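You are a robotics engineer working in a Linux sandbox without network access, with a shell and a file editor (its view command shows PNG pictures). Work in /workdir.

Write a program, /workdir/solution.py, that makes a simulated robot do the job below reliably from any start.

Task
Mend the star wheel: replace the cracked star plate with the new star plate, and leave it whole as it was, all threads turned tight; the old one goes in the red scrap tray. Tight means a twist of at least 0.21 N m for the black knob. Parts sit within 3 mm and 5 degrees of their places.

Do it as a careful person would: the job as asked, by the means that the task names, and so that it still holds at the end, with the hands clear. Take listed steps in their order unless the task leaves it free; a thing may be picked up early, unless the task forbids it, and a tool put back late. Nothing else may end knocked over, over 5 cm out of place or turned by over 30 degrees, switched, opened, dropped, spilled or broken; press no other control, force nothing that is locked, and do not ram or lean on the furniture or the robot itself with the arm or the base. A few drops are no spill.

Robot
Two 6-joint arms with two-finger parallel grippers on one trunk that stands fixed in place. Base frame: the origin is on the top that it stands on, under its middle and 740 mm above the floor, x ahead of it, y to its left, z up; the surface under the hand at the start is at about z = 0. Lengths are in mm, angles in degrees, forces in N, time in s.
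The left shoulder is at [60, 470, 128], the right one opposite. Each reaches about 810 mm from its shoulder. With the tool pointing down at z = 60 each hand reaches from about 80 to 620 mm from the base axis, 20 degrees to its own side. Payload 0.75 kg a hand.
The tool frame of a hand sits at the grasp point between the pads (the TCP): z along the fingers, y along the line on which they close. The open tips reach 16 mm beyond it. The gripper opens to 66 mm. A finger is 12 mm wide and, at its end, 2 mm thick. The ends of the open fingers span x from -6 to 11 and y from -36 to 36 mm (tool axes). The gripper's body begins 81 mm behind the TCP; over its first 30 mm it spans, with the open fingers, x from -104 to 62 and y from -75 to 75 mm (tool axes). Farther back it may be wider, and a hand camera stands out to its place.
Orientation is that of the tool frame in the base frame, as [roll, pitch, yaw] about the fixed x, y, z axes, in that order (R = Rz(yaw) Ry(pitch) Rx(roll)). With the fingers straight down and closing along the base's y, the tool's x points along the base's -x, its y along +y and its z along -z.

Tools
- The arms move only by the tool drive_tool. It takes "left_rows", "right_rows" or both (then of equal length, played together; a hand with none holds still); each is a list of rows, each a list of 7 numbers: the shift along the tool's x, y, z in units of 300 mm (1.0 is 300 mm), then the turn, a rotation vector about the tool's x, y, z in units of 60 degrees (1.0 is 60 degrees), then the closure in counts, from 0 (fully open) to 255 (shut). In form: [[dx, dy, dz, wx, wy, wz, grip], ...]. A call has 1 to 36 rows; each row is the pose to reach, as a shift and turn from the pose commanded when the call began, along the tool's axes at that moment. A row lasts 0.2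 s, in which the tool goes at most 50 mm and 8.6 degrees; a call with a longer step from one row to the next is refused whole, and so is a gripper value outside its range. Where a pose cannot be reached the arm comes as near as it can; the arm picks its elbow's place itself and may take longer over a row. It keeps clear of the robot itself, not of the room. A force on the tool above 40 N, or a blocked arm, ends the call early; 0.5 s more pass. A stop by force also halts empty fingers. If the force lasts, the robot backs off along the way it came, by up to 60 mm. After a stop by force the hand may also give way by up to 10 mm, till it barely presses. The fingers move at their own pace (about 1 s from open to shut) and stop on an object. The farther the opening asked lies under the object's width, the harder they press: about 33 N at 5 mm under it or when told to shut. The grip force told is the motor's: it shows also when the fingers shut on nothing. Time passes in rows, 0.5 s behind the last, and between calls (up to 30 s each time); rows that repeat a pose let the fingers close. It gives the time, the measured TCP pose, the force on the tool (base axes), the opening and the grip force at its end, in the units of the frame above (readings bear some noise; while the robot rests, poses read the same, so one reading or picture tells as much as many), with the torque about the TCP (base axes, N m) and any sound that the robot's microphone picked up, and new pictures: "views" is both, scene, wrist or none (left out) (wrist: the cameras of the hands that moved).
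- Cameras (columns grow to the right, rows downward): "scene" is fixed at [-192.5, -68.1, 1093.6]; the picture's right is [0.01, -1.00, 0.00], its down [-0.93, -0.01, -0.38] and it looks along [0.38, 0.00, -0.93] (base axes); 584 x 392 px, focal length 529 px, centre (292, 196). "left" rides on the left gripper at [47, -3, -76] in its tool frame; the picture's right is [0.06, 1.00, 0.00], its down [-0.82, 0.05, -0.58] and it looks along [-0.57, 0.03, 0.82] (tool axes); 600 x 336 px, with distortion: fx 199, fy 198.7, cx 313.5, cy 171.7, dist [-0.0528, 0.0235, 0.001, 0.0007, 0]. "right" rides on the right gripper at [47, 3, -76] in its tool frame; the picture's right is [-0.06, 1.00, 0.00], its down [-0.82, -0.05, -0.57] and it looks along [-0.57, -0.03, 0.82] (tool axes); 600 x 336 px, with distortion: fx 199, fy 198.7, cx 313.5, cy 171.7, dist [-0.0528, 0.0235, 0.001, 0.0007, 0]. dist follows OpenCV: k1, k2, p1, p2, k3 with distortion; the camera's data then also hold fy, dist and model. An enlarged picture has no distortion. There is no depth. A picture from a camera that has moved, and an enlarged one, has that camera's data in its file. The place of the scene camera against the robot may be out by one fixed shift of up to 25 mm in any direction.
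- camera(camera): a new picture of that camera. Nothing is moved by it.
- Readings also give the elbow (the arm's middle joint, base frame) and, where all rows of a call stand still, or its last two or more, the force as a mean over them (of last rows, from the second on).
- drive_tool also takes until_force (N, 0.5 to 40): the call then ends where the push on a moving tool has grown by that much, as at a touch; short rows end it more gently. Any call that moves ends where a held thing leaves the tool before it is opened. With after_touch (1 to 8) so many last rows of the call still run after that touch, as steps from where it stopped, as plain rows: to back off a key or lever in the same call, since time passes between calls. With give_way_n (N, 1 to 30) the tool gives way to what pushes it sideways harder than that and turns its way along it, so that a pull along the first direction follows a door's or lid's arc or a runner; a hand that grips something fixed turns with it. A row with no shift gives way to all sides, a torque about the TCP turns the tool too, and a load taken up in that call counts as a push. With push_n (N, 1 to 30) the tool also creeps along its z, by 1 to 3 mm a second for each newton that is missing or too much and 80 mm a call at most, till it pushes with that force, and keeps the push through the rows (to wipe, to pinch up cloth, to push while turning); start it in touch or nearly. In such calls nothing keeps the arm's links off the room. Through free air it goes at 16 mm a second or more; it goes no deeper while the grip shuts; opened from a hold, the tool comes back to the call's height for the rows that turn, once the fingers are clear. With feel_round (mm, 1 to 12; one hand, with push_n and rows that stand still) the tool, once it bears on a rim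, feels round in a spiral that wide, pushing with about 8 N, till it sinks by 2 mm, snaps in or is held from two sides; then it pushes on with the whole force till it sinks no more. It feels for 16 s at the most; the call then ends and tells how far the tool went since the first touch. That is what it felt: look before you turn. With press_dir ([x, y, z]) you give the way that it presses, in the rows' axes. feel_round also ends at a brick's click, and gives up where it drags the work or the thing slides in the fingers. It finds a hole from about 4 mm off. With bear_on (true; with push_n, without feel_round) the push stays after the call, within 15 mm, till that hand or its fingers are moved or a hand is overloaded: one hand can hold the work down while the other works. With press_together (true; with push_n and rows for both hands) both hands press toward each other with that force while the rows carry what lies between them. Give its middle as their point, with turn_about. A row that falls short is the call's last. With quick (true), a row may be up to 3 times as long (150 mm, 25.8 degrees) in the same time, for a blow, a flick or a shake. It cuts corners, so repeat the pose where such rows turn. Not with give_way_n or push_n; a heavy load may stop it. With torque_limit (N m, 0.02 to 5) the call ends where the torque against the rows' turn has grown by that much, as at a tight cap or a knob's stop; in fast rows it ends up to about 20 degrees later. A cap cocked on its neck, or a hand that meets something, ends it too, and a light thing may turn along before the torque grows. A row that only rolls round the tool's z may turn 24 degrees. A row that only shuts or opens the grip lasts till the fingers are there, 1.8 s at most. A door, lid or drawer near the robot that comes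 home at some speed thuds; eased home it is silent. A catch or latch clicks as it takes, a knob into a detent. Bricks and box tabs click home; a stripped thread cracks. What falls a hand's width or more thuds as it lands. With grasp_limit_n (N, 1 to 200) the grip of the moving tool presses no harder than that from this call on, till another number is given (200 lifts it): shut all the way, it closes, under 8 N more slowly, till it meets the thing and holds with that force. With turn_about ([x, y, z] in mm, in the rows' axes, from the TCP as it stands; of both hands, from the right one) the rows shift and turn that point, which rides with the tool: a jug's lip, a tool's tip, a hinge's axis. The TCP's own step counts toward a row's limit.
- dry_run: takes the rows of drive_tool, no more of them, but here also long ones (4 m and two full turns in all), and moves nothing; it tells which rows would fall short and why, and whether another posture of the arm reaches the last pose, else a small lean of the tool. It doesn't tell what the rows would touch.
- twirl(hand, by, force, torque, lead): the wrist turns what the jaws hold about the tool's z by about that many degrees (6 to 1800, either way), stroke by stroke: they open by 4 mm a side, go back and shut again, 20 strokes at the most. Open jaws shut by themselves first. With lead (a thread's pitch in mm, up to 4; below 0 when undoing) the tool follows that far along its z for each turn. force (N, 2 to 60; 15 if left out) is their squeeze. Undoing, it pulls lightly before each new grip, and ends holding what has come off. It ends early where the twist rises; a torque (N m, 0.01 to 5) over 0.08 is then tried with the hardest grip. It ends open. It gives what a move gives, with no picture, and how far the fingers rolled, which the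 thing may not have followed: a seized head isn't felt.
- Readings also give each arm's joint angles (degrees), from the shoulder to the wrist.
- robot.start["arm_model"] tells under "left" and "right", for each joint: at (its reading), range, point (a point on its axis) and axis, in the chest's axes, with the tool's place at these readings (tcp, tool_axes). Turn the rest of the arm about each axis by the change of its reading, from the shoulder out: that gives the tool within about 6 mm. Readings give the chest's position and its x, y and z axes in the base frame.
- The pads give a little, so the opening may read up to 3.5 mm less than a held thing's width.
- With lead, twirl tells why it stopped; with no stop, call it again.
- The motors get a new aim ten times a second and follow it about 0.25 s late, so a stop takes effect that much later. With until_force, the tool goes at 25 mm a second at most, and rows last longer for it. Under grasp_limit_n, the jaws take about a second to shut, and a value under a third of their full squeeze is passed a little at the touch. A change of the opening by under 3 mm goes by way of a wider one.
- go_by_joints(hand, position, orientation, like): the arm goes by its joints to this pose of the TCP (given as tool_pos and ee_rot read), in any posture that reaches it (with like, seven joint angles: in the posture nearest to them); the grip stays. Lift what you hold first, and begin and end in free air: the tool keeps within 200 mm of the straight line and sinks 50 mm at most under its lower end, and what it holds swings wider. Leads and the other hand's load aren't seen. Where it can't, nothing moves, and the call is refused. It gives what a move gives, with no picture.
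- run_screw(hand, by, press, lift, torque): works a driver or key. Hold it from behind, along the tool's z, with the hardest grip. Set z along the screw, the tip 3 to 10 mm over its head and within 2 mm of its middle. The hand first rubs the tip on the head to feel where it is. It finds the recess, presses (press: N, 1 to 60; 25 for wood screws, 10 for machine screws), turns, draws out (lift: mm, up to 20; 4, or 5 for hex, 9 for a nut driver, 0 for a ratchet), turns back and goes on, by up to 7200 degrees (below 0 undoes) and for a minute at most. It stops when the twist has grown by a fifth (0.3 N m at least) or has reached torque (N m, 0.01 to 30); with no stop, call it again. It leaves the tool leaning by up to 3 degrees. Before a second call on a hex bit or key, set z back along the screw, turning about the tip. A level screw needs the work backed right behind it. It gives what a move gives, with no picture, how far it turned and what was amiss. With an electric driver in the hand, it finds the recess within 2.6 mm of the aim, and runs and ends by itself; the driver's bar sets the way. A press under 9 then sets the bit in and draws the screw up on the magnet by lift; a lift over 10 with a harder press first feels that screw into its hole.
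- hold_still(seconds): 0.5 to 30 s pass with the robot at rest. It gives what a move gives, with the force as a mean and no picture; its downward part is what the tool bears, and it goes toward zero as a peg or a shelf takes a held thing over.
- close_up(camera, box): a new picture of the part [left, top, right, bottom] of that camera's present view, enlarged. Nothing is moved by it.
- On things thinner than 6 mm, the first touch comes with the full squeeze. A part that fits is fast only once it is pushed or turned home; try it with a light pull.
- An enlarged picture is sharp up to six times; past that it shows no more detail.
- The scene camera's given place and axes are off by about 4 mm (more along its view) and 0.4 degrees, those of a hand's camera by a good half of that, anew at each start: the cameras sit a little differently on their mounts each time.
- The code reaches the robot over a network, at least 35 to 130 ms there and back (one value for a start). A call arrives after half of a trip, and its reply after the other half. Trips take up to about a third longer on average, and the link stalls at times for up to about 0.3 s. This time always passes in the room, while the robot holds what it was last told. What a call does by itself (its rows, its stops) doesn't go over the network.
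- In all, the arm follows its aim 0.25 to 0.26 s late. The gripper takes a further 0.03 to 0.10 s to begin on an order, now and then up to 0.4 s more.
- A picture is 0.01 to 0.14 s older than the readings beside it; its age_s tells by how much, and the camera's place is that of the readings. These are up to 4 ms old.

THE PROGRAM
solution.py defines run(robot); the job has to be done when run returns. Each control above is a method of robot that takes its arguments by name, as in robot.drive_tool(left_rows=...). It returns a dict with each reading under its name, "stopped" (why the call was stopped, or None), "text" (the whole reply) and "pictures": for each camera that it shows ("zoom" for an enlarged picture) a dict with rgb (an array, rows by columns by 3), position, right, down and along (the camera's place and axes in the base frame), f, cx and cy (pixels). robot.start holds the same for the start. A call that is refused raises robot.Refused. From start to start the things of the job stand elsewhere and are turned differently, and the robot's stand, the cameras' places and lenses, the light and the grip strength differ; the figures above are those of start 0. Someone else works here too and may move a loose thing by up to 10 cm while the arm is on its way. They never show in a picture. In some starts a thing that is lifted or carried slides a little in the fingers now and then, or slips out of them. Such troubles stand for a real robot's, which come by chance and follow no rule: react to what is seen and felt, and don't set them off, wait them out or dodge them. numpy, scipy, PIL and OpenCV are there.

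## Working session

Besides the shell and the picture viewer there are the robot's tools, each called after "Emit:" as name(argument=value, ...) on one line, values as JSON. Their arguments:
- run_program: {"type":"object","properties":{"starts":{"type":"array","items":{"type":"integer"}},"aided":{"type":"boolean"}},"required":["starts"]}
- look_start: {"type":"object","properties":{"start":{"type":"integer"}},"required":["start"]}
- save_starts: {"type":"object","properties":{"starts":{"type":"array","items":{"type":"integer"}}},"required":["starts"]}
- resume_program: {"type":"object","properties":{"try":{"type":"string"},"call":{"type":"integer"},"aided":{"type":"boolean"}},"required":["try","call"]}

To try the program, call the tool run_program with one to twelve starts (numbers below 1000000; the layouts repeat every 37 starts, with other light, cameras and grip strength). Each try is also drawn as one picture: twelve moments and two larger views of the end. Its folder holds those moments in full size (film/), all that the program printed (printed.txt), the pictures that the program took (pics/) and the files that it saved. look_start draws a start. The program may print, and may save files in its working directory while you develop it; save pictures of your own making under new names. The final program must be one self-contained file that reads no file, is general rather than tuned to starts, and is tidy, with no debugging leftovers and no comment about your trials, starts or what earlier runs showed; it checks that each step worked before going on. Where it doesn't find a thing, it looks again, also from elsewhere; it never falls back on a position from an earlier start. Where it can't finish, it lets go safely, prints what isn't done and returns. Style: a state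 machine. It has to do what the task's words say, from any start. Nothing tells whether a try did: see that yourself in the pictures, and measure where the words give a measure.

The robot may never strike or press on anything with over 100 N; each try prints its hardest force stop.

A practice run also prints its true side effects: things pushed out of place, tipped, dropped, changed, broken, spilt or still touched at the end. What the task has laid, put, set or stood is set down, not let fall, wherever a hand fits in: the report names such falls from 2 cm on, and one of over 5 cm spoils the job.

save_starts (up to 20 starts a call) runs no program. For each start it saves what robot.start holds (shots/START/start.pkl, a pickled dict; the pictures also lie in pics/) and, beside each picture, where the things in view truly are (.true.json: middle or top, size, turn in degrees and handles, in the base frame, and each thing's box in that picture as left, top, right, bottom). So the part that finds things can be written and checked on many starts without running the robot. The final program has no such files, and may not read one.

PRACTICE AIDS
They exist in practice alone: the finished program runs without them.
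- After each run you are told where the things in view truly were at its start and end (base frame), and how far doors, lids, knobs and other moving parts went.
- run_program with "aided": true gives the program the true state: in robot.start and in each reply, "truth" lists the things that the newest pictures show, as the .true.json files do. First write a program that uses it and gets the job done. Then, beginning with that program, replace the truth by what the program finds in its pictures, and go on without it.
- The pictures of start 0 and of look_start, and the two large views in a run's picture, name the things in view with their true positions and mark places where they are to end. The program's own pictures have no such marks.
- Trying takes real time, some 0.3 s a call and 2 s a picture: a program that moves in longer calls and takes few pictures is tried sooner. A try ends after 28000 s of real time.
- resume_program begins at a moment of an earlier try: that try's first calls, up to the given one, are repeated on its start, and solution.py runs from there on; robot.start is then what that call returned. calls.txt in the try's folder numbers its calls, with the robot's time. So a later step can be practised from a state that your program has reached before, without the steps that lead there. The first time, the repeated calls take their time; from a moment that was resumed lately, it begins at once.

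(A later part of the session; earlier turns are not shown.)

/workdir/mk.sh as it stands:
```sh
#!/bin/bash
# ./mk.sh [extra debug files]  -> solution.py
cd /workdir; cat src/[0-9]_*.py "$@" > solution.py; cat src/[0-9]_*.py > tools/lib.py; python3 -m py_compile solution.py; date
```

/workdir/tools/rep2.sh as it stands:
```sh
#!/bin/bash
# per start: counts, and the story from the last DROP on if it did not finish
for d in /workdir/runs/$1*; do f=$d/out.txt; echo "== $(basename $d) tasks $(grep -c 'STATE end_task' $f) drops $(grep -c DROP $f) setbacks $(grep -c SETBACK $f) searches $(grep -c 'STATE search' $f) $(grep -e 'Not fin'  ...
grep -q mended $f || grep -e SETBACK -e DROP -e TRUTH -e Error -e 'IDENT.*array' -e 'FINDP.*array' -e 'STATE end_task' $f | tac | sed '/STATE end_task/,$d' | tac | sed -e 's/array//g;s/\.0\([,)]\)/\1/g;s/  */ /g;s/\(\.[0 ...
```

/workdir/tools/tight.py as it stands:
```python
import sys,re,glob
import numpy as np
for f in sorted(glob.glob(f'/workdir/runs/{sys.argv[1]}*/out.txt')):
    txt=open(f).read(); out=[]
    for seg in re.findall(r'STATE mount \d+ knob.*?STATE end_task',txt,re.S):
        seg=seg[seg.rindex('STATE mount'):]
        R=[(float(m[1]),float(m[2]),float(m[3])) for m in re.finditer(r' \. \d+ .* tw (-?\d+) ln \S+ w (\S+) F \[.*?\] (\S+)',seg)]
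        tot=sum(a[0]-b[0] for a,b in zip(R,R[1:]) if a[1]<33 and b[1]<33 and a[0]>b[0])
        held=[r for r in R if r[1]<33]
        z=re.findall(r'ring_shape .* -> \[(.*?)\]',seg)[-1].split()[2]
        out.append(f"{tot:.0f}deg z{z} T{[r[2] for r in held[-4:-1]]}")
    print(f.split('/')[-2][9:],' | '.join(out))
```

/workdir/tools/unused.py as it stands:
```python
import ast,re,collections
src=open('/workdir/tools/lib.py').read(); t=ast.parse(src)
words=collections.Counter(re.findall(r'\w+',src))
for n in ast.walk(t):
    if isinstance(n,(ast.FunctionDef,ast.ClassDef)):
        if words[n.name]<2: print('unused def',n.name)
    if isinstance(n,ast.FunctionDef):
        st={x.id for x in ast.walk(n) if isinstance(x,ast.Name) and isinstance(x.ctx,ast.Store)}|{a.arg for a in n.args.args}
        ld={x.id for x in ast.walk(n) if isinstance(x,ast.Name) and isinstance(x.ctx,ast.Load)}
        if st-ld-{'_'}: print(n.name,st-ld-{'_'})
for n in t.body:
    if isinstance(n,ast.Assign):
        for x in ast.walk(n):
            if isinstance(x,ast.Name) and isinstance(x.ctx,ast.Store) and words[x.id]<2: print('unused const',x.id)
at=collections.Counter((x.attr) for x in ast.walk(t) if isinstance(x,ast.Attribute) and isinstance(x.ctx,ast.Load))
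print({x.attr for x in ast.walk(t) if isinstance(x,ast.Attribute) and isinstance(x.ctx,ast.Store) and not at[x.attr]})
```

Emit:
run_program(starts=[148,151,152,153,154,155,156,157,158,159,197,198])

```text
start 148: the program ran to its end; ended at 1287 s after 943 calls; force stops 0; side effects: none; picture: runs/037_start148/film.png
truly, at the start (base frame, mm): new star plate middle [247.0, 314.0, 29.0], turned -41.0 degrees; blue star plate middle [175.0, 50.0, 97.0], turned -90.0 degrees; spacer middle [157.0, 81.0, 76.0], turned -90.0 degrees; spacer middle [157.0, 19.0, 76.0], turned -90.0 degrees; black knob middle [211.0, 50.0, 113.0], turned -90.0 degrees; black knob middle [157.0, 81.0, 113.0], turned -90.0 degrees; black knob middle [157.0, 19.0, 113.0], turned -90.0 degrees; cracked star plate middle [175.0, 50.0, 55.0], turned -90.0 degrees; red scrap tray top [205.0, -240.0, 4.0], turned 180.0 degrees; star wheel leaflet middle [495.0, 7.0, 133.0], turned -91.0 degrees; plate stand middle [247.0, 314.0, 12.0], turned -61.0 degrees; red scrap tray middle [205.0, -240.0, 14.0], turned -90.0 degrees
truly, at the end (base frame, mm): new star plate middle [175.0, 50.0, 55.0], turned -90.0 degrees; blue star plate middle [175.0, 49.0, 97.0], turned -90.0 degrees; spacer middle [157.0, 81.0, 76.0], turned -90.0 degrees; spacer middle [157.0, 19.0, 76.0], turned -90.0 degrees; black knob middle [211.0, 50.0, 113.0], turned -32.0 degrees; black knob middle [157.0, 81.0, 113.0], turned -5.0 degrees; black knob middle [157.0, 19.0, 113.0], turned -11.0 degrees; cracked star plate middle [206.0, -240.0, 9.0], turned -91.0 degrees; red scrap tray top [205.0, -240.0, 4.0], turned 180.0 degrees; plate stand middle [247.0, 314.0, 12.0], turned -61.0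 degrees; paper towel roll middle [535.0, 580.0, 115.0], turned -90.0 degrees; red scrap tray middle [205.0, -240.0, 14.0], turned -90.0 degrees; masking tape middle [535.0, -450.0, 13.0], turned -90.0 degrees

start 151: the program ran to its end; ended at 1383 s after 925 calls; force stops 0; side effects: none; picture: runs/037_start151/film.png
truly, at the start (base frame, mm): new star plate middle [236.0, 200.0, 29.0], turned -107.0 degrees; blue star plate middle [175.0, 50.0, 97.0], turned -90.0 degrees; black knob middle [211.0, 50.0, 113.0], turned -90.0 degrees; black knob middle [157.0, 81.0, 113.0], turned -90.0 degrees; black knob middle [157.0, 19.0, 113.0], turned -90.0 degrees; cracked star plate middle [175.0, 50.0, 55.0], turned -90.0 degrees; red scrap tray top [205.0, -240.0, 4.0], turned 180.0 degrees; plate stand middle [236.0, 200.0, 12.0], turned -127.0 degrees; star wheel leaflet middle [498.0, 137.0, 133.0], turned -93.0 degrees; red scrap tray middle [205.0, -240.0, 14.0], turned -90.0 degrees
truly, at the end (base frame, mm): new star plate middle [175.0, 49.0, 55.0], turned -90.0 degrees; blue star plate middle [176.0, 50.0, 97.0], turned -90.0 degrees; black knob middle [211.0, 50.0, 113.0], turned 5.0 degrees; black knob middle [157.0, 81.0, 113.0], turned -5.0 degrees; black knob middle [157.0, 19.0, 113.0], turned -8.0 degrees; cracked star plate middle [208.0, -241.0, 9.0], turned -150.0 degrees; red scrap tray top [205.0, -240.0, 4.0], turned 180.0 degrees; red scrap tray middle [205.0, -240.0, 14.0], turned -90.0 degrees; masking tape middle [535.0, -450.0, 13.0], turned -90.0 degrees; plate stand middle [236.0, 200.0, 12.0], turned -127.0 degrees; star wheel leaflet middle [498.0, 137.0, 133.0], turned -93.0 degrees

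start 152: the program ran to its end; ended at 1351 s after 923 calls; force stops 0; side effects: none; picture: runs/037_start152/film.png
truly, at the start (base frame, mm): new star plate middle [205.0, 241.0, 29.0], turned -47.0 degrees; blue star plate middle [175.0, 50.0, 97.0], turned -90.0 degrees; black knob middle [211.0, 50.0, 113.0], turned -90.0 degrees; black knob middle [157.0, 81.0, 113.0], turned -90.0 degrees; black knob middle [157.0, 19.0, 113.0], turned -90.0 degrees; cracked star plate middle [175.0, 50.0, 55.0], turned -90.0 degrees; red scrap tray top [205.0, -240.0, 4.0], turned 180.0 degrees; star wheel leaflet middle [481.0, -47.0, 133.0], turned -91.0 degrees; plate stand middle [205.0, 241.0, 12.0], turned -67.0 degrees; red scrap tray middle [205.0, -240.0, 14.0], turned -90.0 degrees
truly, at the end (base frame, mm): new star plate middle [176.0, 50.0, 55.0], turned -90.0 degrees; blue star plate middle [176.0, 49.0, 97.0], turned -90.0 degrees; black knob middle [211.0, 50.0, 113.0], turned -28.0 degrees; black knob middle [157.0, 81.0, 113.0], turned -5.0 degrees; black knob middle [157.0, 19.0, 113.0], turned -10.0 degrees; cracked star plate middle [206.0, -241.0, 9.0], turned -150.0 degrees; red scrap tray top [205.0, -240.0, 4.0], turned 180.0 degrees; paper towel roll middle [535.0, 580.0, 115.0], turned -90.0 degrees; masking tape middle [535.0, -450.0, 13.0], turned -90.0 degrees; red scrap tray middle [205.0, -240.0, 14.0], turned -90.0 degrees; plate stand middle [205.0, 241.0, 12.0], turned -67.0 degrees

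start 153: the program ran to its end; ended at 1616 s after 1077 calls; force stops 0; side effects: none; picture: runs/037_start153/film.png
truly, at the start (base frame, mm): new star plate middle [166.0, 215.0, 29.0], turned -95.0 degrees; blue star plate middle [175.0, 50.0, 97.0], turned -90.0 degrees; black knob middle [211.0, 50.0, 113.0], turned -90.0 degrees; black knob middle [157.0, 81.0, 113.0], turned -90.0 degrees; black knob middle [157.0, 19.0, 113.0], turned -90.0 degrees; cracked star plate middle [175.0, 50.0, 55.0], turned -90.0 degrees; red scrap tray top [205.0, -240.0, 4.0], turned -180.0 degrees; star wheel leaflet middle [488.0, 74.0, 133.0], turned -87.0 degrees; plate stand middle [166.0, 215.0, 12.0], turned -115.0 degrees; red scrap tray middle [205.0, -240.0, 14.0], turned -90.0 degrees; paper towel roll middle [535.0, 580.0, 115.0], turned -90.0 degrees
truly, at the end (base frame, mm): new star plate middle [176.0, 50.0, 55.0], turned -90.0 degrees; blue star plate middle [175.0, 49.0, 97.0], turned -90.0 degrees; black knob middle [211.0, 50.0, 113.0], turned 0.0 degrees; black knob middle [157.0, 81.0, 113.0], turned -29.0 degrees; black knob middle [157.0, 19.0, 113.0], turned 5.0 degrees; cracked star plate middle [205.0, -237.0, 9.0], turned -150.0 degrees; red scrap tray top [205.0, -240.0, 4.0], turned -180.0 degrees; paper towel roll middle [535.0, 580.0, 115.0], turned -90.0 degrees; masking tape middle [535.0, -450.0, 13.0], turned -90.0 degrees; red scrap tray middle [205.0, -240.0, 14.0], turned -90.0 degrees; plate stand middle [166.0, 215.0, 12.0], turned -115.0 degrees

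start 154: the program ran to its end; ended at 1409 s after 1000 calls; force stops 0; side effects: none; picture: runs/037_start154/film.png
truly, at the start (base frame, mm): new star plate middle [254.0, 282.0, 29.0], turned -94.0 degrees; blue star plate middle [175.0, 50.0, 97.0], turned -90.0 degrees; black knob middle [211.0, 50.0, 113.0], turned -90.0 degrees; black knob middle [157.0, 81.0, 113.0], turned -90.0 degrees; black knob middle [157.0, 19.0, 113.0], turned -90.0 degrees; cracked star plate middle [175.0, 50.0, 55.0], turned -90.0 degrees; red scrap tray top [205.0, -240.0, 4.0], turned 180.0 degrees; star wheel leaflet middle [446.0, -50.0, 133.0], turned -94.0 degrees; plate stand middle [254.0, 282.0, 12.0], turned -114.0 degrees; red scrap tray middle [205.0, -240.0, 14.0], turned -90.0 degrees
truly, at the end (base frame, mm): new star plate middle [175.0, 50.0, 55.0], turned -90.0 degrees; blue star plate middle [175.0, 49.0, 97.0], turned -90.0 degrees; black knob middle [211.0, 50.0, 113.0], turned -97.0 degrees; black knob middle [157.0, 81.0, 113.0], turned 1.0 degrees; black knob middle [157.0, 19.0, 113.0], turned -27.0 degrees; cracked star plate middle [205.0, -239.0, 9.0], turned -90.0 degrees; red scrap tray top [205.0, -240.0, 4.0], turned 180.0 degrees; plate stand middle [254.0, 282.0, 12.0], turned -114.0 degrees; paper towel roll middle [535.0, 580.0, 115.0], turned -90.0 degrees; red scrap tray middle [205.0, -240.0, 14.0], turned -90.0 degrees; masking tape middle [535.0, -450.0, 13.0], turned -90.0 degrees

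start 155: the program ran to its end; ended at 1415 s after 957 calls; force stops 0; side effects: none; picture: runs/037_start155/film.png
truly, at the start (base frame, mm): new star plate middle [109.0, 277.0, 29.0], turned -83.0 degrees; blue star plate middle [175.0, 50.0, 97.0], turned -90.0 degrees; spacer middle [157.0, 81.0, 76.0], turned -90.0 degrees; spacer middle [157.0, 19.0, 76.0], turned -90.0 degrees; black knob middle [211.0, 50.0, 113.0], turned -90.0 degrees; black knob middle [157.0, 81.0, 113.0], turned -90.0 degrees; black knob middle [157.0, 19.0, 113.0], turned -90.0 degrees; cracked star plate middle [175.0, 50.0, 55.0], turned -90.0 degrees; red scrap tray top [205.0, -240.0, 4.0], turned 180.0 degrees; star wheel leaflet middle [425.0, 113.0, 133.0], turned -83.0 degrees; red scrap tray middle [205.0, -240.0, 14.0], turned -90.0 degrees; plate stand middle [109.0, 277.0, 12.0], turned -103.0 degrees
truly, at the end (base frame, mm): new star plate middle [176.0, 49.0, 55.0], turned 30.0 degrees; blue star plate middle [175.0, 49.0, 97.0], turned -90.0 degrees; spacer middle [157.0, 81.0, 76.0], turned -91.0 degrees; spacer middle [157.0, 19.0, 76.0], turned -90.0 degrees; black knob middle [211.0, 50.0, 113.0], turned 3.0 degrees; black knob middle [157.0, 81.0, 113.0], turned -6.0 degrees; black knob middle [157.0, 19.0, 113.0], turned -7.0 degrees; cracked star plate middle [207.0, -242.0, 9.0], turned -90.0 degrees; red scrap tray top [205.0, -240.0, 4.0], turned 180.0 degrees; paper towel roll middle [535.0, 580.0, 115.0], turned -90.0 degrees; red scrap tray middle [205.0, -240.0, 14.0], turned -90.0 degrees; plate stand middle [109.0, 277.0, 12.0], turned -103.0 degrees; masking tape middle [535.0, -450.0, 13.0], turned -90.0 degrees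; star wheel leaflet middle [425.0, 113.0, 133.0], turned -83.0 degrees

start 156: the program ran to its end; ended at 1311 s after 900 calls; force stops 0; side effects: none; picture: runs/037_start156/film.png
truly, at the start (base frame, mm): new star plate middle [225.0, 303.0, 29.0], turned -49.0 degrees; blue star plate middle [175.0, 50.0, 97.0], turned -90.0 degrees; black knob middle [211.0, 50.0, 113.0], turned -90.0 degrees; black knob middle [157.0, 81.0, 113.0], turned -90.0 degrees; black knob middle [157.0, 19.0, 113.0], turned -90.0 degrees; cracked star plate middle [175.0, 50.0, 55.0], turned -90.0 degrees; red scrap tray top [205.0, -240.0, 4.0], turned 180.0 degrees; star wheel leaflet middle [469.0, 102.0, 133.0], turned -87.0 degrees; plate stand middle [225.0, 303.0, 12.0], turned -69.0 degrees; red scrap tray middle [205.0, -240.0, 14.0], turned -90.0 degrees
truly, at the end (base frame, mm): new star plate middle [176.0, 50.0, 55.0], turned -90.0 degrees; blue star plate middle [175.0, 50.0, 97.0], turned -90.0 degrees; black knob middle [211.0, 50.0, 113.0], turned -2.0 degrees; black knob middle [157.0, 81.0, 113.0], turned -3.0 degrees; black knob middle [157.0, 19.0, 113.0], turned -5.0 degrees; cracked star plate middle [209.0, -239.0, 9.0], turned -90.0 degrees; red scrap tray top [205.0, -240.0, 4.0], turned 180.0 degrees; plate stand middle [225.0, 303.0, 12.0], turned -69.0 degrees; paper towel roll middle [535.0, 580.0, 115.0], turned -90.0 degrees; red scrap tray middle [205.0, -240.0, 14.0], turned -90.0 degrees; masking tape middle [535.0, -450.0, 13.0], turned -90.0 degrees; star wheel leaflet middle [469.0, 102.0, 133.0], turned -87.0 degrees

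start 157: the program ran to its end; ended at 1333 s after 939 calls; force stops 0; side effects: none; picture: runs/037_start157/film.png
truly, at the start (base frame, mm): new star plate middle [190.0, 224.0, 29.0], turned -42.0 degrees; blue star plate middle [175.0, 50.0, 97.0], turned -90.0 degrees; black knob middle [211.0, 50.0, 113.0], turned -90.0 degrees; black knob middle [157.0, 81.0, 113.0], turned -90.0 degrees; black knob middle [157.0, 19.0, 113.0], turned -90.0 degrees; cracked star plate middle [175.0, 50.0, 55.0], turned -90.0 degrees; red scrap tray top [205.0, -240.0, 4.0], turned 180.0 degrees; star wheel leaflet middle [469.0, -1.0, 133.0], turned -99.0 degrees; plate stand middle [190.0, 224.0, 12.0], turned -62.0 degrees; red scrap tray middle [205.0, -240.0, 14.0], turned -90.0 degrees
truly, at the end (base frame, mm): new star plate middle [175.0, 51.0, 55.0], turned -90.0 degrees; blue star plate middle [176.0, 50.0, 97.0], turned -90.0 degrees; black knob middle [211.0, 50.0, 113.0], turned -69.0 degrees; black knob middle [157.0, 81.0, 113.0], turned 1.0 degrees; black knob middle [157.0, 19.0, 113.0], turned -12.0 degrees; cracked star plate middle [207.0, -237.0, 9.0], turned -90.0 degrees; red scrap tray top [205.0, -240.0, 4.0], turned 180.0 degrees; red scrap tray middle [205.0, -240.0, 14.0], turned -90.0 degrees; masking tape middle [535.0, -450.0, 13.0], turned -90.0 degrees; plate stand middle [190.0, 224.0, 12.0], turned -62.0 degrees

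start 158: the program ran to its end; ended at 1313 s after 921 calls; force stops 0; side effects: none; picture: runs/037_start158/film.png
truly, at the start (base frame, mm): new star plate middle [29.0, 248.0, 29.0], turned -52.0 degrees; blue star plate middle [125.0, 100.0, 97.0], turned -90.0 degrees; black knob middle [161.0, 100.0, 113.0], turned -90.0 degrees; black knob middle [107.0, 131.0, 113.0], turned -90.0 degrees; black knob middle [107.0, 69.0, 113.0], turned -90.0 degrees; cracked star plate middle [125.0, 100.0, 55.0], turned -90.0 degrees; red scrap tray top [155.0, -190.0, 4.0], turned -180.0 degrees; paper towel roll middle [485.0, 630.0, 115.0], turned -90.0 degrees; masking tape middle [485.0, -400.0, 13.0], turned -90.0 degrees; parts bin middle [445.0, -770.0, 63.0], turned -90.0 degrees; red scrap tray middle [155.0, -190.0, 14.0], turned -90.0 degrees
truly, at the end (base frame, mm): new star plate middle [125.0, 99.0, 55.0], turned 30.0 degrees; blue star plate middle [125.0, 100.0, 97.0], turned -90.0 degrees; black knob middle [161.0, 100.0, 113.0], turned 3.0 degrees; black knob middle [107.0, 131.0, 113.0], turned -13.0 degrees; black knob middle [107.0, 69.0, 113.0], turned -16.0 degrees; cracked star plate middle [152.0, -187.0, 9.0], turned -135.0 degrees; red scrap tray top [155.0, -190.0, 4.0], turned -180.0 degrees; paper towel roll middle [485.0, 630.0, 115.0], turned -90.0 degrees; masking tape middle [485.0, -400.0, 13.0], turned -90.0 degrees; red scrap tray middle [155.0, -190.0, 14.0], turned -90.0 degrees; parts bin middle [445.0, -770.0, 63.0], turned -90.0 degrees; plate stand middle [29.0, 248.0, 12.0], turned -72.0 degrees

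start 159: the program ran to its end; ended at 1404 s after 946 calls; force stops 0; side effects: none; picture: runs/037_start159/film.png
truly, at the start (base frame, mm): new star plate middle [121.0, 266.0, 29.0], turned -50.0 degrees; blue star plate middle [175.0, 50.0, 97.0], turned -90.0 degrees; spacer middle [157.0, 81.0, 76.0], turned -90.0 degrees; spacer middle [157.0, 19.0, 76.0], turned -90.0 degrees; black knob middle [211.0, 50.0, 113.0], turned -90.0 degrees; black knob middle [157.0, 81.0, 113.0], turned -90.0 degrees; black knob middle [157.0, 19.0, 113.0], turned -90.0 degrees; cracked star plate middle [175.0, 50.0, 55.0], turned -90.0 degrees; red scrap tray top [205.0, -240.0, 4.0], turned 180.0 degrees; star wheel leaflet middle [434.0, -8.0, 133.0], turned -93.0 degrees; plate stand middle [121.0, 266.0, 12.0], turned -70.0 degrees; red scrap tray middle [205.0, -240.0, 14.0], turned -90.0 degrees
truly, at the end (base frame, mm): new star plate middle [175.0, 49.0, 55.0], turned 30.0 degrees; blue star plate middle [174.0, 50.0, 97.0], turned -90.0 degrees; spacer middle [156.0, 81.0, 76.0], turned -91.0 degrees; spacer middle [157.0, 19.0, 76.0], turned -90.0 degrees; black knob middle [211.0, 50.0, 113.0], turned -27.0 degrees; black knob middle [157.0, 81.0, 113.0], turned -3.0 degrees; black knob middle [157.0, 19.0, 113.0], turned -9.0 degrees; cracked star plate middle [204.0, -237.0, 9.0], turned -151.0 degrees; red scrap tray top [205.0, -240.0, 4.0], turned 180.0 degrees; paper towel roll middle [535.0, 580.0, 115.0], turned -90.0 degrees; red scrap tray middle [205.0, -240.0, 14.0], turned -90.0 degrees; masking tape middle [535.0, -450.0, 13.0], turned -90.0 degrees; plate stand middle [121.0, 266.0, 12.0], turned -70.0 degrees

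start 197: the program ran to its end; ended at 1558 s after 1008 calls; force stops 0; side effects: none; picture: runs/037_start197/film.png
truly, at the start (base frame, mm): new star plate middle [231.0, 347.0, 29.0], turned -42.0 degrees; blue star plate middle [175.0, 50.0, 97.0], turned -90.0 degrees; black knob middle [211.0, 50.0, 113.0], turned -90.0 degrees; black knob middle [157.0, 81.0, 113.0], turned -90.0 degrees; black knob middle [157.0, 19.0, 113.0], turned -90.0 degrees; cracked star plate middle [175.0, 50.0, 55.0], turned -90.0 degrees; red scrap tray top [205.0, -240.0, 4.0], turned 180.0 degrees; star wheel leaflet middle [485.0, 161.0, 133.0], turned -84.0 degrees; plate stand middle [231.0, 347.0, 12.0], turned -62.0 degrees; red scrap tray middle [205.0, -240.0, 14.0], turned -90.0 degrees
truly, at the end (base frame, mm): new star plate middle [176.0, 50.0, 55.0], turned 149.0 degrees; blue star plate middle [176.0, 49.0, 97.0], turned -90.0 degrees; black knob middle [211.0, 50.0, 113.0], turned -31.0 degrees; black knob middle [157.0, 81.0, 113.0], turned 8.0 degrees; black knob middle [157.0, 19.0, 113.0], turned -12.0 degrees; cracked star plate middle [207.0, -239.0, 9.0], turned -90.0 degrees; red scrap tray top [205.0, -240.0, 4.0], turned 180.0 degrees; plate stand middle [231.0, 347.0, 12.0], turned -62.0 degrees; paper towel roll middle [535.0, 580.0, 115.0], turned -90.0 degrees; red scrap tray middle [205.0, -240.0, 14.0], turned -90.0 degrees; masking tape middle [535.0, -450.0, 13.0], turned -90.0 degrees; star wheel leaflet middle [489.0, 160.0, 133.0], turned -85.0 degrees

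start 198: the program ran to its end; ended at 1342 s after 919 calls; force stops 0; side effects: none; picture: runs/037_start198/film.png
truly, at the start (base frame, mm): new star plate middle [253.0, 343.0, 29.0], turned -37.0 degrees; blue star plate middle [175.0, 50.0, 97.0], turned -90.0 degrees; spacer middle [211.0, 50.0, 76.0], turned -90.0 degrees; spacer middle [157.0, 81.0, 76.0], turned -90.0 degrees; spacer middle [157.0, 19.0, 76.0], turned -90.0 degrees; black knob middle [211.0, 50.0, 113.0], turned -90.0 degrees; black knob middle [157.0, 81.0, 113.0], turned -90.0 degrees; black knob middle [157.0, 19.0, 113.0], turned -90.0 degrees; cracked star plate middle [175.0, 50.0, 55.0], turned -90.0 degrees; plate stand middle [253.0, 343.0, 12.0], turned -57.0 degrees; masking tape middle [535.0, -450.0, 13.0], turned -90.0 degrees; red scrap tray middle [205.0, -240.0, 14.0], turned -90.0 degrees; star wheel leaflet middle [504.0, 13.0, 133.0], turned -87.0 degrees; paper towel roll middle [535.0, 580.0, 115.0], turned -90.0 degrees
truly, at the end (base frame, mm): new star plate middle [174.0, 49.0, 55.0], turned -90.0 degrees; blue star plate middle [175.0, 49.0, 97.0], turned -90.0 degrees; spacer middle [211.0, 50.0, 76.0], turned -81.0 degrees; spacer middle [156.0, 81.0, 76.0], turned -88.0 degrees; spacer middle [157.0, 19.0, 76.0], turned -90.0 degrees; black knob middle [211.0, 50.0, 113.0], turned -2.0 degrees; black knob middle [157.0, 81.0, 113.0], turned -3.0 degrees; black knob middle [157.0, 19.0, 113.0], turned -5.0 degrees; cracked star plate middle [210.0, -239.0, 9.0], turned -91.0 degrees; red scrap tray top [205.0, -240.0, 4.0], turned -180.0 degrees; plate stand middle [253.0, 343.0, 12.0], turned -57.0 degrees; paper towel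 roll middle [535.0, 580.0, 115.0], turned -90.0 degrees; red scrap tray middle [205.0, -240.0, 14.0], turned -90.0 degrees; masking tape middle [535.0, -450.0, 13.0], turned -90.0 degrees
```

```bash
cd /workdir; tools/rep2.sh 037 | cut -c1-80; python3 tools/tight.py 037 | sed 's/T\[[^,]*, [^,]*, /T[/g'; for s in 153 197; do echo == $s; grep -e 'SETBACK' -e 'IDENT.*array' -e 'FINDP' -e "'hold', [1-9]" runs/037_start$s/out.txt | cut -c1-150 | head -20; done; grep SETBACK runs/037*/out.txt | cut -c1-170 | grep -v -e 153 -e 197
```

```text
== 037_start148 tasks 17 drops 0 setbacks 2 searches 0 The star wheel is mended,
== 037_start151 tasks 17 drops 0 setbacks 0 searches 0 The star wheel is mended,
== 037_start152 tasks 17 drops 0 setbacks 0 searches 1 The star wheel is mended,
== 037_start153 tasks 17 drops 0 setbacks 2 searches 1 The star wheel is mended,
== 037_start154 tasks 17 drops 0 setbacks 1 searches 1 The star wheel is mended,
== 037_start155 tasks 17 drops 0 setbacks 0 searches 0 The star wheel is mended,
== 037_start156 tasks 17 drops 0 setbacks 0 searches 0 The star wheel is mended,
== 037_start157 tasks 17 drops 0 setbacks 0 searches 0 The star wheel is mended,
== 037_start158 tasks 17 drops 0 setbacks 0 searches 0 The star wheel is mended,
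== 037_start159 tasks 17 drops 0 setbacks 1 searches 0 The star wheel is mended,
== 037_start197 tasks 17 drops 0 setbacks 0 searches 1 The star wheel is mended,
== 037_start198 tasks 17 drops 0 setbacks 0 searches 0 The star wheel is mended,
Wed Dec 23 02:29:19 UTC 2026
148 2136deg z100.83 T[0.45] | 2136deg z100.59 T[0.48] | 2142deg z101.02 T[0.5]
151 2134deg z101.3 T[0.47] | 2133deg z100.8 T[0.43] | 2135deg z101.2 T[0.45]
152 2132deg z101.1 T[0.44] | 2141deg z101.27 T[0.45] | 2139deg z101.39 T[0.54]
153 2138deg z101.23 T[0.45] | 2150deg z101.26 T[0.43] | 2130deg z101.39 T[0.44]
154 2198deg z101.25 T[0.52] | 2140deg z100.94 T[0.4] | 2155deg z101.06 T[0.45]
155 2134deg z100.68 T[0.54] | 2133deg z100.86 T[0.44] | 2135deg z100.66 T[0.45]
156 2136deg z100.98 T[0.47] | 2131deg z101.17 T[0.44] | 2137deg z100.9 T[0.47]
157 2206deg z101.62 T[0.48] | 2135deg z101.53 T[0.46] | 2140deg z101.63 T[0.47]
158 2132deg z100.47 T[0.46] | 2135deg z100.59 T[0.45] | 2134deg z100.65 T[0.51]
159 2132deg z100.86 T[0.5] | 2140deg z100.78 T[0.47] | 2140deg z100.88 T[0.54]
197 2136deg z101.21 T[0.49] | 2154deg z100.57 T[0.49] | 2132deg z101.24 T[0.5]
198 2134deg z100.74 T[0.42] | 2133deg z101.08 T[0.47] | 2137deg z101.02 T[0.5]
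== 153
SETBACK 501 stopped in row 5 (left hand): the force on the tool changed by as much as w ['mount', 'slide_on', 'touch_down']
SETBACK 513 stopped in row 4 (left hand): the force on the tool changed by as much as w ['mount', 'slide_on', 'touch_down']
    IDENT 154 [292. 642.   0.] (array([290.96, 638.16,   6.26]), 1) 0.9
STATE pick 547 spacer to the wheel  (array([290.96, 638.16,   6.26]), 1, 'hold', 18)
== 197
    IDENT 160 [484. 400.   0.] (array([478.28, 400.83,  10.95]), 0) 0.8
STATE pick 604 spacer to the wheel  (array([478.28, 400.83,  10.95]), 0, 'hold', 54)
runs/037_start148/out.txt:SETBACK 483 stopped in row 6 (left hand): the force on the tool changed by as much as w ['mount', 'slide_on', 'touch_down']
runs/037_start148/out.txt:SETBACK 497 stopped in row 4 (left hand): the force on the tool changed by as much as w ['mount', 'slide_on', 'touch_down']
runs/037_start154/out.txt:SETBACK 549 stopped in row 11 (left hand): the held thing left the tool; the commanded  ['mount', 'travel', 'move']
runs/037_start159/out.txt:SETBACK 481 stopped in row 5 (left hand): the force on the tool changed by as much as w ['mount', 'slide_on', 'touch_down']
```

```bash
cd /workdir && ./mk.sh && python3 tools/unused.py && awk 'length>120' solution.py; grep -n "truth\|open(\|pickle\|print(" solution.py; md5sum solution.py
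```

```text
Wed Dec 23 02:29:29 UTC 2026
ring_shape {'eye'}
holes_shape {'eye'}
unused def __str__
set()
1493:        print("The star wheel is mended, and the cracked plate is in the scrap tray.")
1548:        print(f"Not finished: {self.trouble}. Left to do: {', '.join(map(str, self.tasks)) or 'all of it'}.")
3cf5c228ad45171996b7e6f23968af16  solution.py
```

Emit:
run_program(starts=[24,25,26,27,28,29,30,31,32,33,34,35])

```text
start 24: the program ran to its end; ended at 1343 s after 955 calls; force stops 0; side effects: none; picture: runs/038_start24/film.png
truly, at the start (base frame, mm): new star plate middle [195.0, 254.0, 29.0], turned -84.0 degrees; blue star plate middle [175.0, 50.0, 97.0], turned -90.0 degrees; black knob middle [211.0, 50.0, 113.0], turned -90.0 degrees; black knob middle [157.0, 81.0, 113.0], turned -90.0 degrees; black knob middle [157.0, 19.0, 113.0], turned -90.0 degrees; cracked star plate middle [175.0, 50.0, 55.0], turned -90.0 degrees; red scrap tray top [205.0, -240.0, 4.0], turned 180.0 degrees; star wheel leaflet middle [455.0, 47.0, 133.0], turned -93.0 degrees; plate stand middle [195.0, 254.0, 12.0], turned -104.0 degrees; red scrap tray middle [205.0, -240.0, 14.0], turned -90.0 degrees
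truly, at the end (base frame, mm): new star plate middle [174.0, 49.0, 55.0], turned -90.0 degrees; blue star plate middle [174.0, 50.0, 97.0], turned -90.0 degrees; black knob middle [211.0, 50.0, 113.0], turned 2.0 degrees; black knob middle [157.0, 81.0, 113.0], turned -2.0 degrees; black knob middle [157.0, 19.0, 113.0], turned -7.0 degrees; cracked star plate middle [202.0, -238.0, 9.0], turned -89.0 degrees; red scrap tray top [205.0, -240.0, 4.0], turned 180.0 degrees; plate stand middle [195.0, 255.0, 12.0], turned -104.0 degrees; red scrap tray middle [205.0, -240.0, 14.0], turned -90.0 degrees; masking tape middle [535.0, -450.0, 13.0], turned -90.0 degrees
The star wheel is mended, and the cracked plate is in the scrap tray.

start 25: the program ran to its end; ended at 1286 s after 909 calls; force stops 0; side effects: none; picture: runs/038_start25/film.png
truly, at the start (base frame, mm): new star plate middle [187.0, 267.0, 29.0], turned -39.0 degrees; blue star plate middle [125.0, 100.0, 97.0], turned -90.0 degrees; black knob middle [161.0, 100.0, 113.0], turned -90.0 degrees; black knob middle [107.0, 131.0, 113.0], turned -90.0 degrees; black knob middle [107.0, 69.0, 113.0], turned -90.0 degrees; cracked star plate middle [125.0, 100.0, 55.0], turned -90.0 degrees; red scrap tray top [155.0, -190.0, 4.0], turned -180.0 degrees; paper towel roll middle [485.0, 630.0, 115.0], turned -90.0 degrees; masking tape middle [485.0, -400.0, 13.0], turned -90.0 degrees; plate stand middle [187.0, 267.0, 12.0], turned -59.0 degrees; star wheel leaflet middle [462.0, 146.0, 133.0], turned -88.0 degrees; parts bin middle [445.0, -770.0, 63.0], turned -90.0 degrees; red scrap tray middle [155.0, -190.0, 14.0], turned -90.0 degrees
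truly, at the end (base frame, mm): new star plate middle [125.0, 99.0, 55.0], turned -90.0 degrees; blue star plate middle [125.0, 99.0, 97.0], turned -90.0 degrees; black knob middle [161.0, 100.0, 113.0], turned -19.0 degrees; black knob middle [107.0, 131.0, 113.0], turned -15.0 degrees; black knob middle [107.0, 69.0, 113.0], turned -19.0 degrees; cracked star plate middle [155.0, -189.0, 9.0], turned -134.0 degrees; red scrap tray top [155.0, -190.0, 4.0], turned 180.0 degrees; paper towel roll middle [485.0, 630.0, 115.0], turned -90.0 degrees; masking tape middle [485.0, -400.0, 13.0], turned -90.0 degrees; plate stand middle [187.0, 267.0, 12.0], turned -59.0 degrees; red scrap tray middle [155.0, -190.0, 14.0], turned -90.0 degrees; parts bin middle [445.0, -770.0, 63.0], turned -90.0 degrees; star wheel leaflet middle [462.0, 146.0, 133.0], turned -88.0 degrees
The star wheel is mended, and the cracked plate is in the scrap tray.

start 26: the program ran to its end; ended at 1364 s after 959 calls; force stops 0; side effects: none; picture: runs/038_start26/film.png
truly, at the start (base frame, mm): new star plate middle [144.0, 245.0, 29.0], turned -61.0 degrees; blue star plate middle [175.0, 50.0, 97.0], turned -90.0 degrees; black knob middle [211.0, 50.0, 113.0], turned -90.0 degrees; black knob middle [157.0, 81.0, 113.0], turned -90.0 degrees; black knob middle [157.0, 19.0, 113.0], turned -90.0 degrees; cracked star plate middle [175.0, 50.0, 55.0], turned -90.0 degrees; red scrap tray top [205.0, -240.0, 4.0], turned 180.0 degrees; star wheel leaflet middle [485.0, -51.0, 133.0], turned -83.0 degrees; plate stand middle [144.0, 245.0, 12.0], turned -81.0 degrees; red scrap tray middle [205.0, -240.0, 14.0], turned -90.0 degrees
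truly, at the end (base frame, mm): new star plate middle [174.0, 49.0, 55.0], turned -90.0 degrees; blue star plate middle [175.0, 49.0, 97.0], turned -90.0 degrees; black knob middle [211.0, 50.0, 113.0], turned -94.0 degrees; black knob middle [157.0, 81.0, 113.0], turned -39.0 degrees; black knob middle [157.0, 19.0, 113.0], turned -9.0 degrees; cracked star plate middle [208.0, -235.0, 9.0], turned -90.0 degrees; red scrap tray top [205.0, -240.0, 4.0], turned 180.0 degrees; paper towel roll middle [535.0, 580.0, 115.0], turned -90.0 degrees; red scrap tray middle [205.0, -240.0, 14.0], turned -90.0 degrees; masking tape middle [535.0, -450.0, 13.0], turned -90.0 degrees; plate stand middle [144.0, 245.0, 12.0], turned -81.0 degrees
The star wheel is mended, and the cracked plate is in the scrap tray.

start 27: the program ran to its end; ended at 1357 s after 915 calls; force stops 0; side effects: none; picture: runs/038_start27/film.png
truly, at the start (base frame, mm): new star plate middle [265.0, 196.0, 29.0], turned -84.0 degrees; blue star plate middle [175.0, 50.0, 97.0], turned -90.0 degrees; black knob middle [211.0, 50.0, 113.0], turned -90.0 degrees; black knob middle [157.0, 81.0, 113.0], turned -90.0 degrees; black knob middle [157.0, 19.0, 113.0], turned -90.0 degrees; cracked star plate middle [175.0, 50.0, 55.0], turned -90.0 degrees; red scrap tray top [205.0, -240.0, 4.0], turned 180.0 degrees; plate stand middle [265.0, 196.0, 12.0], turned -104.0 degrees; star wheel leaflet middle [481.0, 21.0, 133.0], turned -86.0 degrees; red scrap tray middle [205.0, -240.0, 14.0], turned -90.0 degrees
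truly, at the end (base frame, mm): new star plate middle [176.0, 49.0, 55.0], turned -90.0 degrees; blue star plate middle [174.0, 50.0, 97.0], turned -90.0 degrees; black knob middle [211.0, 50.0, 113.0], turned 0.0 degrees; black knob middle [157.0, 81.0, 113.0], turned -3.0 degrees; black knob middle [157.0, 19.0, 113.0], turned -10.0 degrees; cracked star plate middle [207.0, -239.0, 9.0], turned -90.0 degrees; red scrap tray top [205.0, -240.0, 4.0], turned 180.0 degrees; red scrap tray middle [205.0, -240.0, 14.0], turned -90.0 degrees; masking tape middle [535.0, -450.0, 13.0], turned -90.0 degrees; plate stand middle [265.0, 196.0, 12.0], turned -104.0 degrees
The star wheel is mended, and the cracked plate is in the scrap tray.

start 28: the program ran to its end; ended at 1346 s after 967 calls; force stops 0; side effects: none; picture: runs/038_start28/film.png
truly, at the start (base frame, mm): new star plate middle [235.0, 242.0, 29.0], turned -68.0 degrees; blue star plate middle [175.0, 50.0, 97.0], turned -90.0 degrees; black knob middle [211.0, 50.0, 113.0], turned -90.0 degrees; black knob middle [157.0, 81.0, 113.0], turned -90.0 degrees; black knob middle [157.0, 19.0, 113.0], turned -90.0 degrees; cracked star plate middle [175.0, 50.0, 55.0], turned -90.0 degrees; red scrap tray top [205.0, -240.0, 4.0], turned 180.0 degrees; star wheel leaflet middle [474.0, 79.0, 133.0], turned -94.0 degrees; plate stand middle [235.0, 242.0, 12.0], turned -88.0 degrees; red scrap tray middle [205.0, -240.0, 14.0], turned -90.0 degrees
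truly, at the end (base frame, mm): new star plate middle [175.0, 50.0, 55.0], turned -90.0 degrees; blue star plate middle [175.0, 50.0, 97.0], turned -89.0 degrees; black knob middle [211.0, 50.0, 113.0], turned 6.0 degrees; black knob middle [157.0, 81.0, 113.0], turned -3.0 degrees; black knob middle [157.0, 19.0, 113.0], turned 24.0 degrees; cracked star plate middle [204.0, -238.0, 9.0], turned -90.0 degrees; red scrap tray top [205.0, -240.0, 4.0], turned 180.0 degrees; paper towel roll middle [535.0, 580.0, 115.0], turned -90.0 degrees; plate stand middle [235.0, 242.0, 12.0], turned -88.0 degrees; red scrap tray middle [205.0, -240.0, 14.0], turned -90.0 degrees; masking tape middle [535.0, -450.0, 13.0], turned -90.0 degrees
The star wheel is mended, and the cracked plate is in the scrap tray.

start 29: the program ran to its end; ended at 96 s after 58 calls; force stops 0; side effects: none; picture: runs/038_start29/film.png
truly, at the start (base frame, mm): new star plate middle [169.0, 260.0, 29.0], turned -65.0 degrees; blue star plate middle [125.0, 100.0, 97.0], turned -90.0 degrees; black knob middle [161.0, 100.0, 113.0], turned -90.0 degrees; black knob middle [107.0, 131.0, 113.0], turned -90.0 degrees; black knob middle [107.0, 69.0, 113.0], turned -90.0 degrees; cracked star plate middle [125.0, 100.0, 55.0], turned -90.0 degrees; red scrap tray top [155.0, -190.0, 4.0], turned -180.0 degrees; paper towel roll middle [485.0, 630.0, 115.0], turned -90.0 degrees; masking tape middle [485.0, -400.0, 13.0], turned -90.0 degrees; plate stand middle [169.0, 260.0, 12.0], turned -85.0 degrees; parts bin middle [445.0, -770.0, 63.0], turned -90.0 degrees; red scrap tray middle [155.0, -190.0, 14.0], turned -90.0 degrees
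truly, at the end (base frame, mm): new star plate middle [169.0, 260.0, 29.0], turned -65.0 degrees; blue star plate middle [125.0, 100.0, 97.0], turned -90.0 degrees; black knob middle [161.0, 100.0, 113.0], turned -90.0 degrees; black knob middle [107.0, 131.0, 113.0], turned -90.0 degrees; black knob middle [107.0, 69.0, 113.0], turned -90.0 degrees; cracked star plate middle [125.0, 100.0, 55.0], turned -90.0 degrees; red scrap tray top [155.0, -190.0, 4.0], turned -180.0 degrees; paper towel roll middle [485.0, 630.0, 115.0], turned -90.0 degrees; masking tape middle [485.0, -400.0, 13.0], turned -90.0 degrees; plate stand middle [169.0, 260.0, 12.0], turned -85.0 degrees; red scrap tray middle [155.0, -190.0, 14.0], turned -90.0 degrees; parts bin middle [445.0, -770.0, 63.0], turned -90.0 degrees; star wheel leaflet middle [433.0, 85.0, 133.0], turned -84.0 degrees
Not finished: the star wheel is not to be seen. Left to do: all of it.

start 30: the program ran to its end; ended at 1371 s after 963 calls; force stops 0; side effects: none; picture: runs/038_start30/film.png
truly, at the start (base frame, mm): new star plate middle [227.0, 252.0, 29.0], turned -35.0 degrees; blue star plate middle [175.0, 50.0, 97.0], turned -90.0 degrees; black knob middle [211.0, 50.0, 113.0], turned -90.0 degrees; black knob middle [157.0, 81.0, 113.0], turned -90.0 degrees; black knob middle [157.0, 19.0, 113.0], turned -90.0 degrees; cracked star plate middle [175.0, 50.0, 55.0], turned -90.0 degrees; red scrap tray top [205.0, -240.0, 4.0], turned 180.0 degrees; star wheel leaflet middle [499.0, 61.0, 133.0], turned -89.0 degrees; plate stand middle [227.0, 252.0, 12.0], turned -55.0 degrees; red scrap tray middle [205.0, -240.0, 14.0], turned -90.0 degrees
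truly, at the end (base frame, mm): new star plate middle [175.0, 49.0, 55.0], turned -90.0 degrees; blue star plate middle [175.0, 49.0, 97.0], turned -90.0 degrees; spacer middle [157.0, 81.0, 76.0], turned -90.0 degrees; black knob middle [211.0, 50.0, 113.0], turned 1.0 degrees; black knob middle [157.0, 81.0, 113.0], turned -5.0 degrees; black knob middle [157.0, 19.0, 113.0], turned 2.0 degrees; cracked star plate middle [206.0, -242.0, 9.0], turned -89.0 degrees; red scrap tray top [205.0, -240.0, 4.0], turned 180.0 degrees; paper towel roll middle [535.0, 580.0, 115.0], turned -90.0 degrees; plate stand middle [227.0, 252.0, 12.0], turned -55.0 degrees; red scrap tray middle [205.0, -240.0, 14.0], turned -90.0 degrees; masking tape middle [535.0, -450.0, 13.0], turned -90.0 degrees
The star wheel is mended, and the cracked plate is in the scrap tray.

start 31: the program ran to its end; ended at 1378 s after 933 calls; force stops 0; side effects: none; picture: runs/038_start31/film.png
truly, at the start (base frame, mm): new star plate middle [196.0, 255.0, 29.0], turned -83.0 degrees; blue star plate middle [175.0, 50.0, 97.0], turned -90.0 degrees; spacer middle [157.0, 81.0, 76.0], turned -90.0 degrees; spacer middle [157.0, 19.0, 76.0], turned -90.0 degrees; black knob middle [211.0, 50.0, 113.0], turned -90.0 degrees; black knob middle [157.0, 81.0, 113.0], turned -90.0 degrees; black knob middle [157.0, 19.0, 113.0], turned -90.0 degrees; cracked star plate middle [175.0, 50.0, 55.0], turned -90.0 degrees; red scrap tray top [205.0, -240.0, 4.0], turned 180.0 degrees; star wheel leaflet middle [482.0, 94.0, 133.0], turned -84.0 degrees; red scrap tray middle [205.0, -240.0, 14.0], turned -90.0 degrees; plate stand middle [196.0, 255.0, 12.0], turned -103.0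 degrees
truly, at the end (base frame, mm): new star plate middle [176.0, 50.0, 55.0], turned -90.0 degrees; blue star plate middle [175.0, 51.0, 97.0], turned -90.0 degrees; spacer middle [158.0, 81.0, 76.0], turned -65.0 degrees; spacer middle [157.0, 19.0, 76.0], turned -91.0 degrees; black knob middle [211.0, 50.0, 113.0], turned 2.0 degrees; black knob middle [157.0, 81.0, 113.0], turned -7.0 degrees; black knob middle [157.0, 19.0, 113.0], turned -8.0 degrees; cracked star plate middle [206.0, -238.0, 9.0], turned -150.0 degrees; red scrap tray top [205.0, -240.0, 4.0], turned 180.0 degrees; plate stand middle [196.0, 255.0, 12.0], turned -103.0 degrees; red scrap tray middle [205.0, -240.0, 14.0], turned -90.0 degrees; masking tape middle [535.0, -450.0, 13.0], turned -90.0 degrees
The star wheel is mended, and the cracked plate is in the scrap tray.

start 32: the program ran to its end; ended at 1273 s after 899 calls; force stops 0; side effects: none; picture: runs/038_start32/film.png
truly, at the start (base frame, mm): new star plate middle [212.0, 273.0, 29.0], turned -63.0 degrees; blue star plate middle [125.0, 100.0, 97.0], turned -90.0 degrees; black knob middle [161.0, 100.0, 113.0], turned -90.0 degrees; black knob middle [107.0, 131.0, 113.0], turned -90.0 degrees; black knob middle [107.0, 69.0, 113.0], turned -90.0 degrees; cracked star plate middle [125.0, 100.0, 55.0], turned -90.0 degrees; red scrap tray top [155.0, -190.0, 4.0], turned -180.0 degrees; paper towel roll middle [485.0, 630.0, 115.0], turned -90.0 degrees; plate stand middle [212.0, 273.0, 12.0], turned -83.0 degrees; masking tape middle [485.0, -400.0, 13.0], turned -90.0 degrees; parts bin middle [445.0, -770.0, 63.0], turned -90.0 degrees; star wheel leaflet middle [456.0, 83.0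, 133.0], turned -91.0 degrees
truly, at the end (base frame, mm): new star plate middle [126.0, 100.0, 55.0], turned -90.0 degrees; blue star plate middle [125.0, 99.0, 97.0], turned -90.0 degrees; black knob middle [161.0, 100.0, 113.0], turned -5.0 degrees; black knob middle [107.0, 131.0, 113.0], turned -16.0 degrees; black knob middle [107.0, 69.0, 113.0], turned -13.0 degrees; cracked star plate middle [153.0, -188.0, 9.0], turned -135.0 degrees; red scrap tray top [155.0, -190.0, 4.0], turned 180.0 degrees; paper towel roll middle [485.0, 630.0, 115.0], turned -90.0 degrees; plate stand middle [212.0, 273.0, 12.0], turned -83.0 degrees; masking tape middle [485.0, -400.0, 13.0], turned -90.0 degrees; red scrap tray middle [155.0, -190.0, 14.0], turned -90.0 degrees; parts bin middle [445.0, -770.0, 63.0], turned -90.0 degrees
The star wheel is mended, and the cracked plate is in the scrap tray.

start 33: the program ran to its end; ended at 1392 s after 931 calls; force stops 0; side effects: none; picture: runs/038_start33/film.png
truly, at the start (base frame, mm): new star plate middle [47.0, 277.0, 29.0], turned -88.0 degrees; blue star plate middle [125.0, 50.0, 97.0], turned -90.0 degrees; black knob middle [161.0, 50.0, 113.0], turned -90.0 degrees; black knob middle [107.0, 81.0, 113.0], turned -90.0 degrees; black knob middle [107.0, 19.0, 113.0], turned -90.0 degrees; cracked star plate middle [125.0, 50.0, 55.0], turned -90.0 degrees; red scrap tray top [155.0, -240.0, 4.0], turned -180.0 degrees; star wheel leaflet middle [395.0, 145.0, 133.0], turned -73.0 degrees; masking tape middle [485.0, -450.0, 13.0], turned -90.0 degrees; plate stand middle [47.0, 277.0, 12.0], turned -108.0 degrees; paper towel roll middle [485.0, 580.0, 115.0], turned -90.0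 degrees; parts bin middle [445.0, -820.0, 63.0], turned -90.0 degrees; red scrap tray middle [155.0, -240.0, 14.0], turned -90.0 degrees
truly, at the end (base frame, mm): new star plate middle [125.0, 49.0, 55.0], turned 30.0 degrees; blue star plate middle [126.0, 50.0, 97.0], turned -90.0 degrees; black knob middle [161.0, 50.0, 113.0], turned -7.0 degrees; black knob middle [107.0, 81.0, 113.0], turned -16.0 degrees; black knob middle [107.0, 19.0, 113.0], turned -14.0 degrees; cracked star plate middle [154.0, -239.0, 9.0], turned -150.0 degrees; red scrap tray top [155.0, -240.0, 4.0], turned -180.0 degrees; paper towel roll middle [485.0, 580.0, 115.0], turned -90.0 degrees; masking tape middle [485.0, -450.0, 13.0], turned -90.0 degrees; red scrap tray middle [155.0, -240.0, 14.0], turned -90.0 degrees; plate stand middle [47.0, 277.0, 12.0], turned -108.0 degrees; star wheel leaflet middle [395.0, 145.0, 133.0], turned -73.0 degrees; parts bin middle [445.0, -820.0, 63.0], turned -90.0 degrees
The star wheel is mended, and the cracked plate is in the scrap tray.

start 34: the program ran to its end; ended at 1424 s after 994 calls; force stops 0; side effects: none; picture: runs/038_start34/film.png
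truly, at the start (base frame, mm): new star plate middle [203.0, 247.0, 29.0], turned -42.0 degrees; blue star plate middle [175.0, 50.0, 97.0], turned -90.0 degrees; black knob middle [211.0, 50.0, 113.0], turned -90.0 degrees; black knob middle [157.0, 81.0, 113.0], turned -90.0 degrees; black knob middle [157.0, 19.0, 113.0], turned -90.0 degrees; cracked star plate middle [175.0, 50.0, 55.0], turned -90.0 degrees; red scrap tray top [205.0, -240.0, 4.0], turned 180.0 degrees; star wheel leaflet middle [444.0, 157.0, 133.0], turned -90.0 degrees; plate stand middle [203.0, 247.0, 12.0], turned -62.0 degrees; red scrap tray middle [205.0, -240.0, 14.0], turned -90.0 degrees
truly, at the end (base frame, mm): new star plate middle [175.0, 49.0, 55.0], turned -90.0 degrees; blue star plate middle [175.0, 49.0, 97.0], turned -90.0 degrees; black knob middle [211.0, 50.0, 113.0], turned -26.0 degrees; black knob middle [157.0, 81.0, 113.0], turned -6.0 degrees; black knob middle [157.0, 19.0, 113.0], turned 1.0 degrees; cracked star plate middle [205.0, -238.0, 9.0], turned -90.0 degrees; red scrap tray top [205.0, -240.0, 4.0], turned 180.0 degrees; paper towel roll middle [535.0, 580.0, 115.0], turned -90.0 degrees; plate stand middle [203.0, 247.0, 12.0], turned -62.0 degrees; red scrap tray middle [205.0, -240.0, 14.0], turned -90.0 degrees; masking tape middle [535.0, -450.0, 13.0], turned -90.0 degrees; star wheel leaflet middle [444.0, 157.0, 133.0], turned -90.0 degrees
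The star wheel is mended, and the cracked plate is in the scrap tray.

start 35: the program ran to its end; ended at 1372 s after 954 calls; force stops 0; side effects: none; picture: runs/038_start35/film.png
truly, at the start (base frame, mm): new star plate middle [235.0, 252.0, 29.0], turned -95.0 degrees; blue star plate middle [175.0, 50.0, 97.0], turned -90.0 degrees; black knob middle [211.0, 50.0, 113.0], turned -90.0 degrees; black knob middle [157.0, 81.0, 113.0], turned -90.0 degrees; black knob middle [157.0, 19.0, 113.0], turned -90.0 degrees; cracked star plate middle [175.0, 50.0, 55.0], turned -90.0 degrees; red scrap tray top [205.0, -240.0, 4.0], turned 180.0 degrees; plate stand middle [235.0, 252.0, 12.0], turned -115.0 degrees; star wheel leaflet middle [499.0, 61.0, 133.0], turned -96.0 degrees; red scrap tray middle [205.0, -240.0, 14.0], turned -90.0 degrees
truly, at the end (base frame, mm): new star plate middle [175.0, 49.0, 55.0], turned -90.0 degrees; blue star plate middle [175.0, 49.0, 97.0], turned -90.0 degrees; black knob middle [211.0, 50.0, 113.0], turned -5.0 degrees; black knob middle [157.0, 81.0, 113.0], turned -6.0 degrees; black knob middle [157.0, 19.0, 113.0], turned -9.0 degrees; cracked star plate middle [205.0, -237.0, 9.0], turned -89.0 degrees; red scrap tray top [205.0, -240.0, 4.0], turned 180.0 degrees; paper towel roll middle [535.0, 580.0, 115.0], turned -90.0 degrees; plate stand middle [235.0, 252.0, 12.0], turned -115.0 degrees; red scrap tray middle [205.0, -240.0, 14.0], turned -90.0 degrees; masking tape middle [535.0, -450.0, 13.0], turned -90.0 degrees
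The star wheel is mended, and the cracked plate is in the scrap tray.
```

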